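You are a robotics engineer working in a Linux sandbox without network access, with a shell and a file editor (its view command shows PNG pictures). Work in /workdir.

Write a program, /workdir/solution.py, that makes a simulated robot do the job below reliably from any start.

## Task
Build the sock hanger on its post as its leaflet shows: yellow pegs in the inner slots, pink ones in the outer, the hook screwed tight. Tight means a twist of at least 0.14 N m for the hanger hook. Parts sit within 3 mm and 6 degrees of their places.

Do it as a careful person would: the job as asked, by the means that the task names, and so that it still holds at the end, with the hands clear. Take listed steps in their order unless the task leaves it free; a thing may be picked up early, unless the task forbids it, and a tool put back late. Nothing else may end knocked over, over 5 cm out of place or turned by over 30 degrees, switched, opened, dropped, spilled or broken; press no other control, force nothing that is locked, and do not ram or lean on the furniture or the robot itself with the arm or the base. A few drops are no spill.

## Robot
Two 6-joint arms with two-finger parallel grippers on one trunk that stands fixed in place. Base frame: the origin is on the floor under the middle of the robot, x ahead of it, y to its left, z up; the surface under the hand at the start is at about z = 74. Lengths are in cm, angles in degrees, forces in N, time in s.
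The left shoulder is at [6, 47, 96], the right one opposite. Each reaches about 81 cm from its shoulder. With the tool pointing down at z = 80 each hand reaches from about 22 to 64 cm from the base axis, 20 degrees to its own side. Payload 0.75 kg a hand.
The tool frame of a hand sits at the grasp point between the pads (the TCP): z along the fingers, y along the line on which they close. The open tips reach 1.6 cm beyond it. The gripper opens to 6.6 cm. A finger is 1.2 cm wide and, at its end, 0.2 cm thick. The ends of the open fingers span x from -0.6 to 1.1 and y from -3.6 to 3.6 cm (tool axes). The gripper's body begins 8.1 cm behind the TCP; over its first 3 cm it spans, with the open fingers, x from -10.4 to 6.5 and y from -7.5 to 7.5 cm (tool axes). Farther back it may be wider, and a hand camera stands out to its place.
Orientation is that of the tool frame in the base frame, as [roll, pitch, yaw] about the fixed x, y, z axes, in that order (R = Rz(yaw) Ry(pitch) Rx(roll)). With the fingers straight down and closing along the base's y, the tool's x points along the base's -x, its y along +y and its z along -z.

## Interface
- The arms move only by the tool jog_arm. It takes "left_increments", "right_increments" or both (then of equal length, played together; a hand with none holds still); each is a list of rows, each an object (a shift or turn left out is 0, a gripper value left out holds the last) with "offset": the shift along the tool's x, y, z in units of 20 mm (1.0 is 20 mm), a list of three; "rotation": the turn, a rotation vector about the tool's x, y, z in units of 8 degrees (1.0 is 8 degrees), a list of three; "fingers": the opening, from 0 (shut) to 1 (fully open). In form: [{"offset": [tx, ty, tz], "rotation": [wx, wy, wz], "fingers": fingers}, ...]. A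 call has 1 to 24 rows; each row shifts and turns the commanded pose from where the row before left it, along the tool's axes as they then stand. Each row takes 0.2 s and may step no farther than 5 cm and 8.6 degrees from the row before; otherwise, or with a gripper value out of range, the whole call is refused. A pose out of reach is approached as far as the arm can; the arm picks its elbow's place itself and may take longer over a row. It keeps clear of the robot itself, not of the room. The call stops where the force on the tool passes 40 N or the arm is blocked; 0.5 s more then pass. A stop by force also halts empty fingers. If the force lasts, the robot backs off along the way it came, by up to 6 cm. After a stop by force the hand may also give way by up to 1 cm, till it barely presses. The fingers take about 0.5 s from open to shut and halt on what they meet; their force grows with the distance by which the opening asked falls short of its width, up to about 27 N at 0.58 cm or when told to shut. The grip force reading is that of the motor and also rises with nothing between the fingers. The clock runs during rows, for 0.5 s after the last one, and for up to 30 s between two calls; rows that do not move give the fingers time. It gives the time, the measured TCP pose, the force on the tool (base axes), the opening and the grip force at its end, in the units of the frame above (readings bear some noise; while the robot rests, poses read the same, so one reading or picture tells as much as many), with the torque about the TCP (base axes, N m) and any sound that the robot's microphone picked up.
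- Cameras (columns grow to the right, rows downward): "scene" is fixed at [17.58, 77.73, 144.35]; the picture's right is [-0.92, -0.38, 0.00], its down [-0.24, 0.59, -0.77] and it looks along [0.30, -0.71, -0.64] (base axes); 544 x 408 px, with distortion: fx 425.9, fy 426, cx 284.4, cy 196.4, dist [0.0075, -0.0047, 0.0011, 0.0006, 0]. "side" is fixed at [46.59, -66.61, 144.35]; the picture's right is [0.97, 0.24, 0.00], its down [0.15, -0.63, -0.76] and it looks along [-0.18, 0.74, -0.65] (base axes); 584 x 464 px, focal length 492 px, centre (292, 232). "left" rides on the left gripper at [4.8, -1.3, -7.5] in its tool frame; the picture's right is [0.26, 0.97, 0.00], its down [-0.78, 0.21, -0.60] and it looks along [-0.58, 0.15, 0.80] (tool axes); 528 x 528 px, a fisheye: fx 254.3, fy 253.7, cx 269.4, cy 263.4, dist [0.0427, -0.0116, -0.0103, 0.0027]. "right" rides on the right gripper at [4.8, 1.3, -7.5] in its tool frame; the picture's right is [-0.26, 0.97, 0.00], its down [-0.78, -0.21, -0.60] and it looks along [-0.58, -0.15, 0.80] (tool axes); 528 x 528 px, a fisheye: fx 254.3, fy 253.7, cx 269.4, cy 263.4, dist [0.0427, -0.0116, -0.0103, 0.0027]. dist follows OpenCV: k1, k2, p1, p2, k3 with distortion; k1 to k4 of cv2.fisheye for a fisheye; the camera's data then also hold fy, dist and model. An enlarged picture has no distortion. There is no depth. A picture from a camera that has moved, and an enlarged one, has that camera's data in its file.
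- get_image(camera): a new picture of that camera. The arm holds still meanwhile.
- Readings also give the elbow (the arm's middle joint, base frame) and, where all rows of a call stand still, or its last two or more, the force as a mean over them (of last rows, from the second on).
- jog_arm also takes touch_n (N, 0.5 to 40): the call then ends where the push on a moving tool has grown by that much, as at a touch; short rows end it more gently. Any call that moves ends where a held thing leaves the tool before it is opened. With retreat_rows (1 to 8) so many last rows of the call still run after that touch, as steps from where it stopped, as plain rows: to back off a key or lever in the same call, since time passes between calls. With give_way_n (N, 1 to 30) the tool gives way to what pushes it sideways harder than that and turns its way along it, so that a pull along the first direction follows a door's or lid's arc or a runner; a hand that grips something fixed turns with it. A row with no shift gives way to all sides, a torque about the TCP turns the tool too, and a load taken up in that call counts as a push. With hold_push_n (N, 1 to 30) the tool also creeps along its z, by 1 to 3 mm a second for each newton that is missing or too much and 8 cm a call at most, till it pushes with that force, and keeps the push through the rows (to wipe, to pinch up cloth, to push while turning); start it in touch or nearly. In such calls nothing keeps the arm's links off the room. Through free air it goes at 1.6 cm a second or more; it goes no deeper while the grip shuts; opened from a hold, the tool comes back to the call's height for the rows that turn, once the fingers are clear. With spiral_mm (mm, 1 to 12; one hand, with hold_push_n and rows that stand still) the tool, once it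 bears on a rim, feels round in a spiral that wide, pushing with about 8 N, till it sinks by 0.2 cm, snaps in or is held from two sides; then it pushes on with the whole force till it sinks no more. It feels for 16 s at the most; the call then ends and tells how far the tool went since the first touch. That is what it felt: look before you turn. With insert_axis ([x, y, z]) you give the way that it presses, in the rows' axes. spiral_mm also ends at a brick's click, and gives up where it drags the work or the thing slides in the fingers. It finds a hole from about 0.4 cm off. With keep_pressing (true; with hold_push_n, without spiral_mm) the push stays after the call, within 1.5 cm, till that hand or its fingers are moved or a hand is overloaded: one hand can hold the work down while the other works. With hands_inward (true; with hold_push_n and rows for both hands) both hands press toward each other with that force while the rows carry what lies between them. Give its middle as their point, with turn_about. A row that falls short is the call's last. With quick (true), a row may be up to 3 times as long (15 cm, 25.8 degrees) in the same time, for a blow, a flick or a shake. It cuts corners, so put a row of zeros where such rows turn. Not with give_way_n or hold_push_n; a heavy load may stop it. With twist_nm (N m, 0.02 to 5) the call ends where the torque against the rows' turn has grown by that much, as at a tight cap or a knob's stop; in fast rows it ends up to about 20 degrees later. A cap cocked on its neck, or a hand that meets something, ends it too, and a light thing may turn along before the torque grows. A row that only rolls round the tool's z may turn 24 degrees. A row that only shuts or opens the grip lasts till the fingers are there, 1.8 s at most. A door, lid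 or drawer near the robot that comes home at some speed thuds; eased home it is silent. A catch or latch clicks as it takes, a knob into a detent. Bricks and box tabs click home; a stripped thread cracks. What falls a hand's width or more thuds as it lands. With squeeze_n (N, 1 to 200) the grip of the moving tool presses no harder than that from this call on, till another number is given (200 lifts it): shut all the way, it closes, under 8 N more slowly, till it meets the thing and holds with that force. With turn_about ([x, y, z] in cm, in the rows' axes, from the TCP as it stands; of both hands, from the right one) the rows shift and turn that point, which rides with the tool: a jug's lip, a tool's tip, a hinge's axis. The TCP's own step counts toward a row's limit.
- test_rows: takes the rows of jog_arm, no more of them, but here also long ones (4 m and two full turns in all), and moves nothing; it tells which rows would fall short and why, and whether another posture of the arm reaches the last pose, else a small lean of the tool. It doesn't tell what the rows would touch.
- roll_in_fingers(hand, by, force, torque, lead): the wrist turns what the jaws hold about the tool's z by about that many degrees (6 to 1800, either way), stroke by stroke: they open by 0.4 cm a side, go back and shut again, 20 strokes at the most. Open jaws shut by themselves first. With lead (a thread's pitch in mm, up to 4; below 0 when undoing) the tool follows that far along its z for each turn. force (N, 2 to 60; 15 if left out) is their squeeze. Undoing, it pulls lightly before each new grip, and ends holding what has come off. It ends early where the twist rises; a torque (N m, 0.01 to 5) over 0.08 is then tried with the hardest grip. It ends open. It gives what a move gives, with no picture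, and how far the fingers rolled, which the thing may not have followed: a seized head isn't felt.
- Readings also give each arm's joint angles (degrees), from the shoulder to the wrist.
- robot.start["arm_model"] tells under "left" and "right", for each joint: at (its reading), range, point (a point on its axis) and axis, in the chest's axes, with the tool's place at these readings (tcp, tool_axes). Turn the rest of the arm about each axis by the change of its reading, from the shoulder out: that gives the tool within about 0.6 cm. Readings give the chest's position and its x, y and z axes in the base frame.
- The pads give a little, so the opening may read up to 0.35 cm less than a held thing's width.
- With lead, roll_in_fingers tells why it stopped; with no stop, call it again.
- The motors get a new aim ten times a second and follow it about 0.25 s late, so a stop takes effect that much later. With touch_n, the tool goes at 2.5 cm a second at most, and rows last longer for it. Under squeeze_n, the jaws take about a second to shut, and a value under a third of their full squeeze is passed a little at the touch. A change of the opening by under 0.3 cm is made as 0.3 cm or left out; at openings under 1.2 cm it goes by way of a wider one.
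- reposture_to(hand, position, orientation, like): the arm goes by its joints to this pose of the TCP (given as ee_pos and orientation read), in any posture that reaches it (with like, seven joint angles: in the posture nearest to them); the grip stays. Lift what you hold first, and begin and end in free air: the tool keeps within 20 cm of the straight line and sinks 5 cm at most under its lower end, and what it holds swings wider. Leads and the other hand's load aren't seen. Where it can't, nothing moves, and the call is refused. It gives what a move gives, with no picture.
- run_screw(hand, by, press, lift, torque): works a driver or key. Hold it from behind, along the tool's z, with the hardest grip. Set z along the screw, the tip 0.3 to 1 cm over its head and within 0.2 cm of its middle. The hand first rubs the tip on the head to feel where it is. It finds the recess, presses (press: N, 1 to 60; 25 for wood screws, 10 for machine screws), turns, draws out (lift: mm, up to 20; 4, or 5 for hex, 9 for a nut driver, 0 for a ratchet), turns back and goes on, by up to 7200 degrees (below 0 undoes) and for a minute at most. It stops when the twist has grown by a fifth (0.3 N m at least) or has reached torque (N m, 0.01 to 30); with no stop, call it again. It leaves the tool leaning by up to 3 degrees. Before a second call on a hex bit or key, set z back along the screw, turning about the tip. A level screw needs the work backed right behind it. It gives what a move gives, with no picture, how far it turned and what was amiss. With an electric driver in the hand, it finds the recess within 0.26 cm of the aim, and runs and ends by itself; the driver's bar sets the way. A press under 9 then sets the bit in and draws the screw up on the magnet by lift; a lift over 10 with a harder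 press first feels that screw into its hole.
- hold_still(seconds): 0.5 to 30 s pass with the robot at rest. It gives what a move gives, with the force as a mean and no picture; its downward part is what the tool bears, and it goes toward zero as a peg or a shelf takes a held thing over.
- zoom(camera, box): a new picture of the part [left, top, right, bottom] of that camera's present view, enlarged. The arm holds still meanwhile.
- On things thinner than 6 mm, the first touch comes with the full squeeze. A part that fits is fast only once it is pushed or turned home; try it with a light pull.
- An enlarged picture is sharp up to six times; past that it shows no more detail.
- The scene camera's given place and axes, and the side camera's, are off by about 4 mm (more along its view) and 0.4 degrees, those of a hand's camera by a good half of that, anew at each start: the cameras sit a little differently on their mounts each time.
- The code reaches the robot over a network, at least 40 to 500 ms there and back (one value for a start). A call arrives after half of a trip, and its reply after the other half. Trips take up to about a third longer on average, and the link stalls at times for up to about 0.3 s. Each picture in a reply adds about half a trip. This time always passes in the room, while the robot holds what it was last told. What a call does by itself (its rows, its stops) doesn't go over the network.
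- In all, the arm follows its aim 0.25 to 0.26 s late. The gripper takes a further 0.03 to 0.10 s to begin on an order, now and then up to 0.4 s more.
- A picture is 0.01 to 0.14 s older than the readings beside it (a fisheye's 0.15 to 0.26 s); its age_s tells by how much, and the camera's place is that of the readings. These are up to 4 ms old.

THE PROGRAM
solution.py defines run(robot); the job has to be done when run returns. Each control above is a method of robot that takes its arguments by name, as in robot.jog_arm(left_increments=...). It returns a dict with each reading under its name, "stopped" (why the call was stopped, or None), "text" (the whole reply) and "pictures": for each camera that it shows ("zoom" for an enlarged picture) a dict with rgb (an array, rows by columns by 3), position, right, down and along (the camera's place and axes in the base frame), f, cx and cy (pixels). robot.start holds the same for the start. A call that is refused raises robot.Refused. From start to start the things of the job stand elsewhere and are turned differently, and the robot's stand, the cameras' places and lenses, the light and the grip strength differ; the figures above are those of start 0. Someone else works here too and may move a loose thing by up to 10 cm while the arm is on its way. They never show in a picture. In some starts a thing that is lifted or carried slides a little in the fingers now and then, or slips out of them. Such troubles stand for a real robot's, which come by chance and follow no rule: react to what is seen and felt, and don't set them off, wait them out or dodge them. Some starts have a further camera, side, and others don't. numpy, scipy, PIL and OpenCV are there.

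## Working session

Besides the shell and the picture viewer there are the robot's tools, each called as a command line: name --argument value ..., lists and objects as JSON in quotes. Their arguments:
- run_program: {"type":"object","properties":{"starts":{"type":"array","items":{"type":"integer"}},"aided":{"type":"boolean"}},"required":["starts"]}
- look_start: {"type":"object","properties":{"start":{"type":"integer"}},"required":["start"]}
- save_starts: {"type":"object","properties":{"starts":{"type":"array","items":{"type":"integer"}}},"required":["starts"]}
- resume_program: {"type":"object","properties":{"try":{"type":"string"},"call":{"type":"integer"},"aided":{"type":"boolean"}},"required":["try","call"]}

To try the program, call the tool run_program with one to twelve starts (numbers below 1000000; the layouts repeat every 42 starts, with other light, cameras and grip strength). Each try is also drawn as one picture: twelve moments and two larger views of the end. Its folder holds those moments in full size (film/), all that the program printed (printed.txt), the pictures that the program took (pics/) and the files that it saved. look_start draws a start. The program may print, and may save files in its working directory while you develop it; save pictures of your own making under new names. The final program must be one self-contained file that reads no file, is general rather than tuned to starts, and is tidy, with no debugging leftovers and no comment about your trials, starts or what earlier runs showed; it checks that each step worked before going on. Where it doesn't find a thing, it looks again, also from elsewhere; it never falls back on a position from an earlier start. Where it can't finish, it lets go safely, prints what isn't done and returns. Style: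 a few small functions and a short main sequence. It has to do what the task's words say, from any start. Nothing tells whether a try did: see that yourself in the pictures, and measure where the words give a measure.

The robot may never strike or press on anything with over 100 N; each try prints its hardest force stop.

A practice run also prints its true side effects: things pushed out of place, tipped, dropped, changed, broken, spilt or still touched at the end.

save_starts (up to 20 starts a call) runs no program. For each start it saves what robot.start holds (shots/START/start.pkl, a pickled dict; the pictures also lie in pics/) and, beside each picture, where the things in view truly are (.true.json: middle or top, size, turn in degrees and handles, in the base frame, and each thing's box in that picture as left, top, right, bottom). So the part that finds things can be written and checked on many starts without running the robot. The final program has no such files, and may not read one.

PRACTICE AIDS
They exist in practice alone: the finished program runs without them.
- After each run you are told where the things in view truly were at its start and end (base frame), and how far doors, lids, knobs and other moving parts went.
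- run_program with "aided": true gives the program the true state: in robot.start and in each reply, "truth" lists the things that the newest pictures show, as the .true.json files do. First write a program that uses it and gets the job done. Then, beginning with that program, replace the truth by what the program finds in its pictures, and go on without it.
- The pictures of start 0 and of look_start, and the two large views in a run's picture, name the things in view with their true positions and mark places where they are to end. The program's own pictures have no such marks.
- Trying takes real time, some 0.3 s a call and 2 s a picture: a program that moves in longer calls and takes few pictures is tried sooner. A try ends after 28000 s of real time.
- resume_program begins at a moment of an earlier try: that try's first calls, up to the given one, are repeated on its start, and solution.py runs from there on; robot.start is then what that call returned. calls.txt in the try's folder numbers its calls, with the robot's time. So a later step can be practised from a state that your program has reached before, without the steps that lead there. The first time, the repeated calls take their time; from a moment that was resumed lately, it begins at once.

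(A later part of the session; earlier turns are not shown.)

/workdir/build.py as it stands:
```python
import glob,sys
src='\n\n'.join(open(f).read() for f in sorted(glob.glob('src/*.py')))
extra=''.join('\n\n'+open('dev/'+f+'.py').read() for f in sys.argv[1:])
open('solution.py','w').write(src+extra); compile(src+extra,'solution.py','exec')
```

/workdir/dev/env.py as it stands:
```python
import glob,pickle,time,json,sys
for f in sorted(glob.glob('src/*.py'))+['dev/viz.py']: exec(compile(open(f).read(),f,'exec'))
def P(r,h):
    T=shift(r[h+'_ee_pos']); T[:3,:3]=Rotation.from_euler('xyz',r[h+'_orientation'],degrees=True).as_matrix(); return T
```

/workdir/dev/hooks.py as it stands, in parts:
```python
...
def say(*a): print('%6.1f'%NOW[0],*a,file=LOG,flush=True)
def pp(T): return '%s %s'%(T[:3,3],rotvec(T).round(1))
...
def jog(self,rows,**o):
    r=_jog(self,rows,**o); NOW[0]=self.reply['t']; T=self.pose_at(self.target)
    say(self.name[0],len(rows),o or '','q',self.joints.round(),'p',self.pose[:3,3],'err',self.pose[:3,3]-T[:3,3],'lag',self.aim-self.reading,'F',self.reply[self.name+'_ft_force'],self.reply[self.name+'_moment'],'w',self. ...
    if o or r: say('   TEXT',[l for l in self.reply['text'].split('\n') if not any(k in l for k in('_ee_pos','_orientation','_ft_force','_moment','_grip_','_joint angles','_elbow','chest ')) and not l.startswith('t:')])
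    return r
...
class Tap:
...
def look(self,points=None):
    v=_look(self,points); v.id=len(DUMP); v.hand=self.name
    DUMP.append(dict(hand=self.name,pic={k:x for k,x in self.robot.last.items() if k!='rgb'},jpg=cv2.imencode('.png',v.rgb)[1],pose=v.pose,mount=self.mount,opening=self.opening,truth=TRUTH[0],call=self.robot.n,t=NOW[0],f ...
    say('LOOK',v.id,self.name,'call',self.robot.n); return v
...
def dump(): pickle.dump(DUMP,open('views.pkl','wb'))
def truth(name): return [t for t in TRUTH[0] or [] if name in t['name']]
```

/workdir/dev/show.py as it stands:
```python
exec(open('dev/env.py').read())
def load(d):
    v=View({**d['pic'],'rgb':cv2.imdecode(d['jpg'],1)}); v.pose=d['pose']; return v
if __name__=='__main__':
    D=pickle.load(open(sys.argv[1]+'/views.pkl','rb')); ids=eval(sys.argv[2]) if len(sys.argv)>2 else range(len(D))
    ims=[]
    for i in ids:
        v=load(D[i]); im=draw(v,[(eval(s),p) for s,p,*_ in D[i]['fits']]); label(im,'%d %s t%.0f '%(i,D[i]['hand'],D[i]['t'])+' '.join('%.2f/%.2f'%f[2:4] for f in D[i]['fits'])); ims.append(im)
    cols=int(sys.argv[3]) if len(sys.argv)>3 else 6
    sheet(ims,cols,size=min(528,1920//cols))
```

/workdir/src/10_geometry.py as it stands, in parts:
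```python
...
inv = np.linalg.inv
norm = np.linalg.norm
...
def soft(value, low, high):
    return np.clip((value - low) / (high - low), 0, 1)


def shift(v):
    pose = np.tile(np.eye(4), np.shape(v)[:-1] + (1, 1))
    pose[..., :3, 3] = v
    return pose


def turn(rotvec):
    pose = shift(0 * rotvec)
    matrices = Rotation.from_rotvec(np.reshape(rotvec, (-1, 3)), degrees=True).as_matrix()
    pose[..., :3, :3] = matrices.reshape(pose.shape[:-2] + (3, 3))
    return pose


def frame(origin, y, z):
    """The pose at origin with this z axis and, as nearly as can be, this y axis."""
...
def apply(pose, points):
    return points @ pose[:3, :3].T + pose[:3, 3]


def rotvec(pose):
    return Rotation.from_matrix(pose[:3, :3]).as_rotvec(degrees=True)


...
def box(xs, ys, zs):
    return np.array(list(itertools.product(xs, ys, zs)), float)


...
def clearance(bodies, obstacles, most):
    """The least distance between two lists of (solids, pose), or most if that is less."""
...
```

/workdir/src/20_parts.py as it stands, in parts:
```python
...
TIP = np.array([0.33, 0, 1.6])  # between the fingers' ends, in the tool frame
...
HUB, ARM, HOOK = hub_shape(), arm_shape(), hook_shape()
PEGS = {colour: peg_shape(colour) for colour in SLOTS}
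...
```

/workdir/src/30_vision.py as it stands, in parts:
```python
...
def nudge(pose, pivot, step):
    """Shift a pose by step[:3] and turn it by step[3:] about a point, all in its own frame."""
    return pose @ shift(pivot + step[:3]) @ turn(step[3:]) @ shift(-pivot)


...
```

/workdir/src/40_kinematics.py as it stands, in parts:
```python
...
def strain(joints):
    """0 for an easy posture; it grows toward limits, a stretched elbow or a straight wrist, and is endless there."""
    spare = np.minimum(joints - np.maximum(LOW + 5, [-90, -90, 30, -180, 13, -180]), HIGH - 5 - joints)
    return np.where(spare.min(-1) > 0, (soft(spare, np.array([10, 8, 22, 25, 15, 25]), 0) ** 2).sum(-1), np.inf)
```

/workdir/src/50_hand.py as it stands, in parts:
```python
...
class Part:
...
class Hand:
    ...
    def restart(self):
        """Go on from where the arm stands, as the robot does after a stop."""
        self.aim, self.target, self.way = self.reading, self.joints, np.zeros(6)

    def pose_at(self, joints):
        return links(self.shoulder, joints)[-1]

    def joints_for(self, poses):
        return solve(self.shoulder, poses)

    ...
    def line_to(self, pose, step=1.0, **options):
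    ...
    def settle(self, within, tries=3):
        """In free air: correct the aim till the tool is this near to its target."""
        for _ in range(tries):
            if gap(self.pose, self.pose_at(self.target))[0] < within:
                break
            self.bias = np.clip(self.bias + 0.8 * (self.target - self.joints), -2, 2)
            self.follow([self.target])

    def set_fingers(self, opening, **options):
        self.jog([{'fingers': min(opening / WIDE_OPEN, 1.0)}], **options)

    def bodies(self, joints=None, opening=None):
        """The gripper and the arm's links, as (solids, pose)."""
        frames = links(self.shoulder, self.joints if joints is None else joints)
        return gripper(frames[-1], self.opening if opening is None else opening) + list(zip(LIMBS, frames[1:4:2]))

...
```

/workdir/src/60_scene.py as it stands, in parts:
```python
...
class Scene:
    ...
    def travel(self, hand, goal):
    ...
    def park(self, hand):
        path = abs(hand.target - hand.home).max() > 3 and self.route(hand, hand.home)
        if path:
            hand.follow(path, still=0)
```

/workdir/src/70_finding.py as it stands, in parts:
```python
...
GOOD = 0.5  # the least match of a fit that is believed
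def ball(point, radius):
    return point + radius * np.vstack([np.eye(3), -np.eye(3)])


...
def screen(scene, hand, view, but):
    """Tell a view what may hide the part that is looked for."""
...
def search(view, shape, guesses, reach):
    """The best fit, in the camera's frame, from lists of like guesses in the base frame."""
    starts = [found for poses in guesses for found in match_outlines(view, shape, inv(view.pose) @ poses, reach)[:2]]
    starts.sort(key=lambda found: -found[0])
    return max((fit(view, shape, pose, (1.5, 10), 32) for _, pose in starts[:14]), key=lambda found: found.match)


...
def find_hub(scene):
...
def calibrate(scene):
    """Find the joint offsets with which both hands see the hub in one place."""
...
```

View /workdir/a.png

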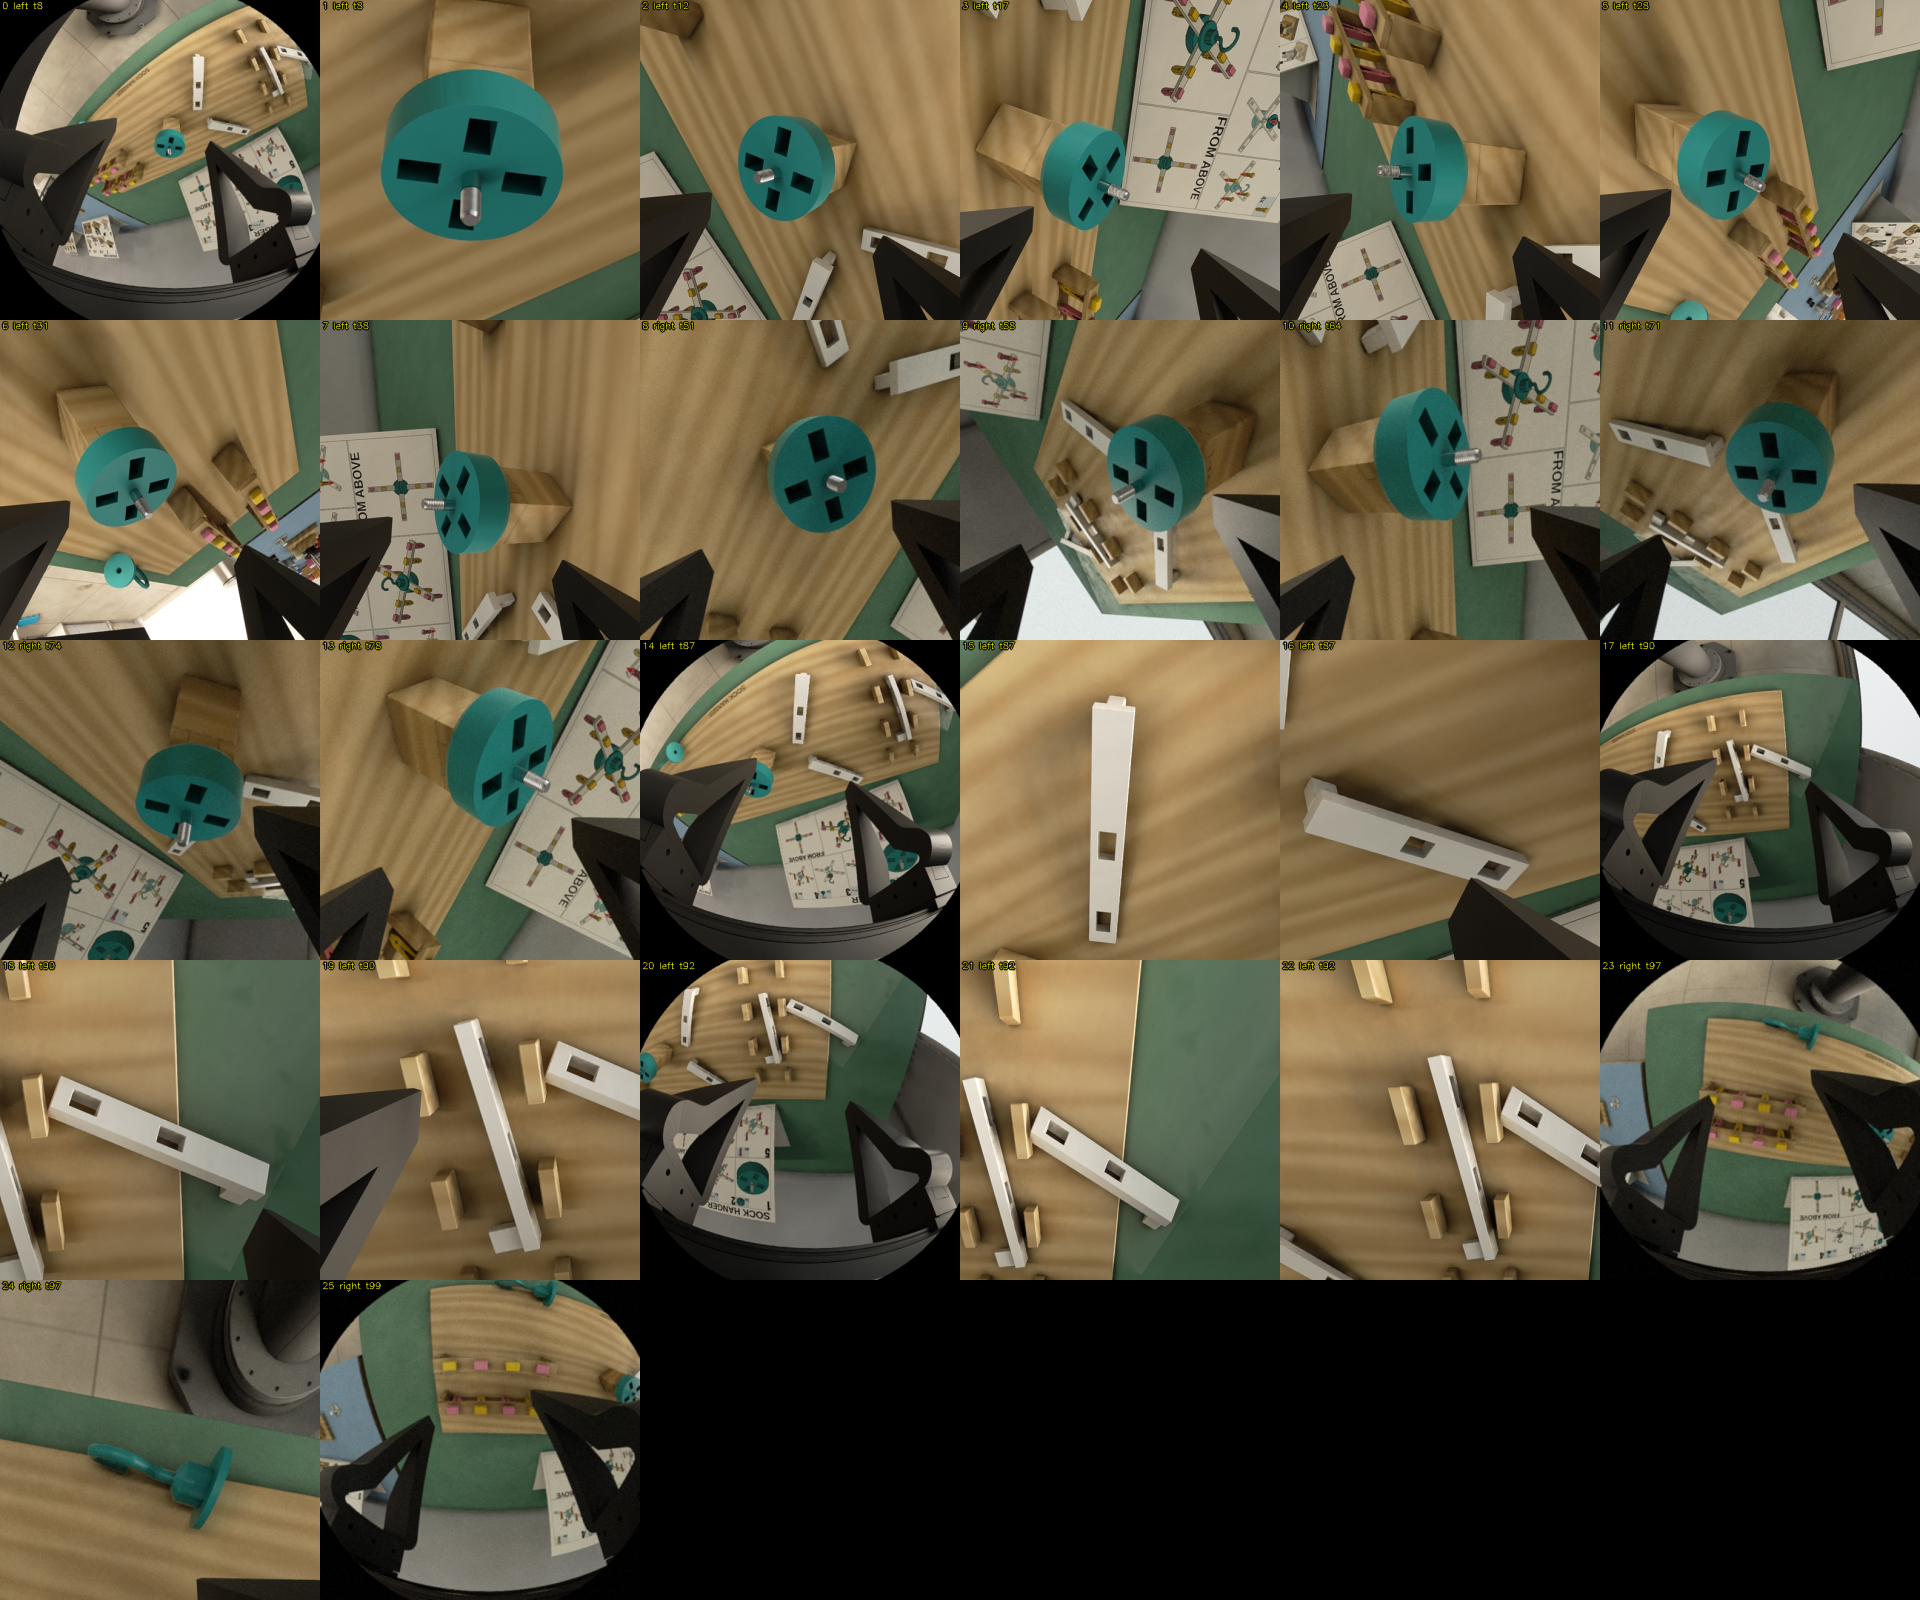

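```bash
cd /workdir
cat > src/80_planning.py <<'E'
# ---------------------------------------------------------------- choosing grasps

SPARE = 1.6  # how much wider than a part the fingers come to it
BACK = 5.0  # and from how far


class Grasp:
    """The tool's pose in a part's frame, the part's width there, and how ill it suits fitting the part."""

    def __init__(self, pose, width, awkward):
        self.pose, self.width, self.awkward = pose, width, awkward


def pinches(middle, closing, up, half, width, awkward, leans=range(-75, 76, 15)):
    """Grasps on two faces about a middle, coming down against up, with the tips staying above their far edge."""
    grasps = []
    for lean, side in itertools.product(leans, (1, -1)):
        sin, cos = np.sin(np.radians(lean)), np.cos(np.radians(lean))
        along = sin * np.cross(up, closing) - cos * up
        depth = np.clip((half - 0.2 - 0.5 * abs(sin)) / max(cos, 0.01), -0.1, 0.9)
        pose = frame(middle + depth * along, side * closing, along) @ shift(-TIP)
        grasps.append(Grasp(pose, width, awkward + (lean / 60) ** 2))
    return grasps


def arm_grasps():
    across = [(x, Y, up, 0.5, 2.2, awkward) for x, awkward in ((2.6, 0), (3.4, 1), (5.4, np.inf), (10.5, np.inf),
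                                                               (13.2, np.inf)) for up in (Z, -Z)]
    flat = [(x, Z, up, 1.1, 1.0, awkward) for x, awkward in ((5.2, 4), (10.5, np.inf)) for up in (Y, -Y)]
    return [grasp for x, *rest in across + flat for grasp in pinches(x * X + 0.5 * Z, *rest)]


def peg_grasps():
    faces = ((0.6 * Z, Y, Z, 0.6, 1.4, 0), (0.6 * Z, X, Z, 0.6, 2.2, 0), (-2.2 * Z, Y, Z, 1.0, 1.0, 2),
             (-2.2 * Z, X, Z, 1.0, 1.5, 2))
    return [grasp for face in faces for grasp in pinches(*face)]


def hook_grasps():
    flats = [apply(turn(yaw * Z), X) for yaw in range(15, 180, 30)]
    grasps = [grasp for flat in flats for grasp in pinches(1.7 * Z, flat, Z, 1.0, 2.7, 0.5)]
    return grasps + pinches(9.7 * Z, Y, Z, 1.2, 0.76, 0)


GRASPS = {ARM: arm_grasps(), HOOK: hook_grasps(), **dict.fromkeys(PEGS.values(), peg_grasps())}
DEPTH = {ARM: 2.0, HOOK: 1.9, **dict.fromkeys(PEGS.values(), 5.8)}  # how far a part goes in


def tool_cost(scene, hand, part, tool, opening, rise):
    """How hard it is to have the tool at a part, to leave it backward and to lift it; endless where it can't be."""
    poses = np.array([tool @ shift(-0.3 * Z), tool @ shift(-1.5 * Z), tool @ shift(-BACK * Z), shift(rise * Z) @ tool])
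    joints = hand.joints_for(poses)
    cost = strain(joints).max() + (np.inf if np.ptp(joints, axis=0).max() > 60 else 0)
    things = scene.things([part])
    for posture, least in zip(joints, (0.2, 0.35, 0.5, 0.5)):
        if cost < np.inf:
            room = clearance(hand.bodies(posture, opening), things, 2 * least + 0.2)
            cost += np.inf if room < least else soft(room, 2 * least + 0.2, least)
    return cost


def pick_cost(scene, hand, part, grasp):
    return tool_cost(scene, hand, part, part.pose @ grasp.pose, grasp.width + SPARE, DEPTH[part.shape] + 1.5)


def best_goal(scene, hand, part, grasp, goals):
    """The cost of the easiest of these goal poses for a part in this grasp, and its number."""
    costs = strain(hand.joints_for(goals @ grasp.pose)) + grasp.awkward
    return min([(grasp.awkward + tool_cost(scene, hand, part, goals[k] @ grasp.pose, grasp.width + 1, DEPTH[part.shape] + 2), k)
                for k in np.argsort(costs)[:4] if costs[k] < np.inf], default=(np.inf, None))
E
cat >> src/70_finding.py <<'E'


def locate(scene, hand, view, part, reach):
    """Where a view shows a part that is expected within reach of its known pose; None if it doesn't."""
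    screen(scene, hand, view, part)
    found = fit(view, part.shape, inv(view.pose) @ part.pose, span=24)
    if found.match < 0.62:
        turns = [np.zeros(3)] + list(scene.random.normal(0, 5, (24, 3)))
        guesses = np.array([nudge(part.pose, part.shape.middle, np.r_[0, 0, 0, t]) for t in turns])
        found = max(found, search(view, part.shape, np.split(guesses, 5), reach), key=lambda found: found.match)
    return view.pose @ found.pose if found.match > GOOD and found.share > 0.2 else None


def around(part, reach):
    return np.vstack([ball(corner, reach) for corner in apply(part.pose, box(*zip(part.shape.low, part.shape.high)))])
E
cat >> dev/hooks.py <<'E'
def sname(s): return {HUB:'HUB',ARM:'ARM',HOOK:'HOOK',PEGS['yellow']:"PEGS['yellow']",PEGS['pink']:"PEGS['pink']"}.get(s)
LASTFIT=[]
_fit=fit
def fit(view,shape,pose,*a,**k):
    f=_fit(view,shape,pose,*a,**k); LASTFIT.append(f); return f
_locate=locate
def locate(scene,hand,view,part,*a,**k):
    LASTFIT.clear(); r=_locate(scene,hand,view,part,*a,**k); f=max(LASTFIT,key=lambda f:f.match)
    DUMP[view.id]['fits'].append((sname(part.shape),f.pose,f.match,f.share,inv(view.pose)@part.pose)); T=view.pose@f.pose; m=part.shape.middle
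    say('  locate',sname(part.shape),'n',len(LASTFIT),'m %.2f s %.2f'%(f.match,f.share),'mid',apply(T,m),'moved',apply(T,m)-apply(part.pose,m),rotvec(T@inv(part.pose)).round(1),'' if r is not None else 'REJECTED'); return r
E
cat > dev/x8.py <<'E'
def A(c,yaw,tilt): return shift(np.array(c))@turn(yaw*Z)@turn(tilt*Y)@shift(-ARM.middle)
def take(scene,hand,part,g):
    hand.set_fingers(g.width+SPARE)
    scene.travel(hand,hand.joints_for(part.pose@g.pose@shift(-BACK*Z)))
    for back,reach in((1.5,1.5),(0,0.6)):
        p=locate(scene,hand,hand.look(around(part,reach)),part,reach)
        if p is not None: part.pose=p
        hand.line_to(part.pose@g.pose@shift(-back*Z)); hand.settle(0.2)
    hand.set_fingers(0); hand.held,hand.grip=part,inv(g.pose)
    hand.line_to(shift((DEPTH[part.shape]+1.5)*Z)@hand.pose_at(hand.target))
    part.pose=hand.pose@hand.grip
    p=locate(scene,hand,hand.look(around(part,1)),part,1)
    if p is not None: hand.grip=inv(hand.pose)@p; part.pose=p
def tr(part):
    n={ARM:'hanger arm',HOOK:'hook'}.get(part.shape,'peg'); c=apply(part.pose,part.shape.middle)
    t=min(truth(n),key=lambda t:norm(c-t['centre']),default=None); h=truth('hub')
    if t: say('  TRUE',t['centre'],t['yaw'],t['tilt'],'hub',h and h[0]['centre'])
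def hover(scene,hand,part,target,seat):
    d=DEPTH[part.shape]
    scene.travel(hand,hand.joints_for(shift((d+2.5)*Z)@target.pose@seat@inv(hand.grip)))
    for h in (1.2,0.5,0.5):
        view=hand.look(np.vstack([around(part,0.7),around(target,0.7)]))
        p=locate(scene,hand,view,part,1.0)
        if p is not None: hand.grip=inv(view.pose@inv(hand.mount))@p; part.pose=p
        t=locate(scene,hand,view,target,1.0)
        goal=(target.pose if t is None else t)@seat
        tr(part); say('  rel',(inv(goal)@part.pose)[:3,3],rotvec(inv(goal)@part.pose),'est mid',apply(shift(-scene.hub.pose[:3,3])@target.pose@inv(target.pose if t is None else t)@part.pose,part.shape.middle))
        hand.line_to(shift((d+h)*Z)@goal@inv(hand.grip),step=0.7); hand.settle(0.12,2)
    return goal
def push(hand,goal,force=10,mm=3):
    hand.jog([{}]*2,hold_push_n=force,spiral_mm=mm,insert_axis=(hand.pose[:3,:3].T@-Z).tolist()); hand.restart()
    say('  after push',(inv(goal)@hand.held.pose)[:3,3],rotvec(inv(goal)@hand.held.pose))
def release(scene,hand,part,g,target):
    hand.set_fingers(g.width+1); hand.held=None
    hand.line_to(hand.pose@shift(-BACK*Z))
    view=hand.look(np.vstack([around(part,0.7),around(target,0.7)])); p=locate(scene,hand,view,part,1.0); t=locate(scene,hand,view,target,1.0); tr(part)
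    if p is not None and t is not None: say('  seated',pp(inv(t)@p)); part.pose=target.pose@inv(t)@p
def direct(scene,part,goals):
    out=[]
    for hand in scene.hands:
        for g in GRASPS[part.shape]:
            if g.awkward<9 and (c:=pick_cost(scene,hand,part,g))<np.inf:
                c2,k=best_goal(scene,hand,part,g,goals)
                if c2<np.inf: out.append((c+c2,hand,g,k))
    say('plans',len(out)); return min(out,key=lambda o:o[0])
def run(robot):
    robot=Tap(robot); scene=Scene(robot); t0=time.process_time()
    try:
        for hand in scene.hands[::-1]: scene.park(hand)
        find_hub(scene); calibrate(scene); say('hub',pp(scene.hub.pose))
        S=shift(scene.hub.pose[:3,3]-[40.2,6,84])
        arms=[Part(ARM,S@A(*a)) for a in(([29.2,35.4,76.8],-90,0),([42.1,14.5,75.5],168,9),([53.8,14,75.5],-101,9))]
        scene.parts+=arms+[Part(ARM,S@A([47.4,27.7,75.8],146,0))]
        seats=[turn(90*k*Z) for k in range(4)]
        for part in arms:
            c,hand,g,k=direct(scene,part,scene.hub.pose@np.array(seats)); seat=seats.pop(k); say('PLAN',c,hand.name,pp(g.pose),pp(seat),time.process_time()-t0)
            take(scene,hand,part,g); goal=hover(scene,hand,part,scene.hub,seat); push(hand,goal); release(scene,hand,part,g,scene.hub)
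        scene.park(hand)
        hook=Part(HOOK,S@shift(np.array([30.7,-19,74.9]))@turn(90*Z)); scene.parts.append(hook)
        seats=[shift(Z)@turn(30*k*Z) for k in range(12)]
        c,hand,g,k=direct(scene,hook,scene.hub.pose@np.array(seats)); say('PLAN',c,hand.name,pp(g.pose),pp(seats[k]),time.process_time()-t0)
        take(scene,hand,hook,g); goal=hover(scene,hand,hook,scene.hub,seats[k]); push(hand,goal); hand.look(around(hook,2)); tr(hook); release(scene,hand,hook,g,scene.hub)
    except Exception: say(traceback.format_exc()); print('EXC')
    finally: dump()
E
python build.py hooks x8
```

```text
(no output)
```

run_program --starts '[0]' --aided true

```text
start 0: the program ran to its end; ended at 165 s after 88 calls; force stops 0; side effects: none; picture: runs/013_start0/film.png
truly, at the start (base frame, cm): hanger arm middle [53.8, 14.0, 75.5], turned -101.0 degrees; hanger arm middle [42.1, 14.5, 75.5], turned 168.0 degrees; hanger arm middle [47.4, 27.7, 75.8], turned 146.0 degrees; hanger arm middle [29.2, 35.4, 76.8], turned -90.0 degrees; yellow peg middle [47.7, -15.0, 79.0], turned -90.0 degrees; yellow peg middle [47.7, -25.0, 79.0], turned -90.0 degrees; yellow peg middle [39.7, -30.0, 79.0], turned -90.0 degrees; yellow peg middle [39.7, -20.0, 79.0], turned -90.0 degrees; pink peg middle [47.7, -20.0, 79.0], turned -90.0 degrees; pink peg middle [47.7, -30.0, 79.0], turned -90.0 degrees; pink peg middle [39.7, -15.0, 79.0], turned -90.0 degrees; pink peg middle [39.7, -25.0, 79.0], turned -90.0 degrees; hanger hook middle [30.7, -19.0, 80.0], turned -90.0 degrees; hanger hub middle [40.2, 6.0, 83.4], turned -45.0 degrees; sock hanger board middle [40.7, 6.0, 77.8], turned -90.0 degrees
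truly, at the end (base frame, cm): hanger arm middle [53.8, 14.0, 75.5], turned -101.0 degrees; hanger arm middle [44.3, 10.4, 80.3], turned 48.0 degrees; hanger arm middle [47.4, 27.7, 75.8], turned 146.0 degrees; hanger arm middle [36.0, 1.6, 80.3], turned -134.0 degrees; yellow peg middle [47.7, -15.0, 79.0], turned -90.0 degrees; yellow peg middle [47.7, -25.0, 79.0], turned -90.0 degrees; yellow peg middle [39.7, -30.0, 79.0], turned -90.0 degrees; yellow peg middle [39.7, -20.0, 79.0], turned -90.0 degrees; pink peg middle [47.7, -20.0, 79.0], turned -90.0 degrees; pink peg middle [47.7, -30.0, 79.0], turned -90.0 degrees; pink peg middle [39.7, -15.0, 79.0], turned -90.0 degrees; pink peg middle [39.7, -25.0, 79.0], turned -90.0 degrees; hanger hook middle [30.7, -19.0, 80.0], turned -90.0 degrees; hanger hub middle [40.2, 6.0, 83.4], turned -44.0 degrees; sock hanger board middle [40.7, 6.0, 77.8], turned -90.0 degrees; sock hanger leaflet middle [69.0, 11.8, 87.3], turned -93.0 degrees
EXC
```

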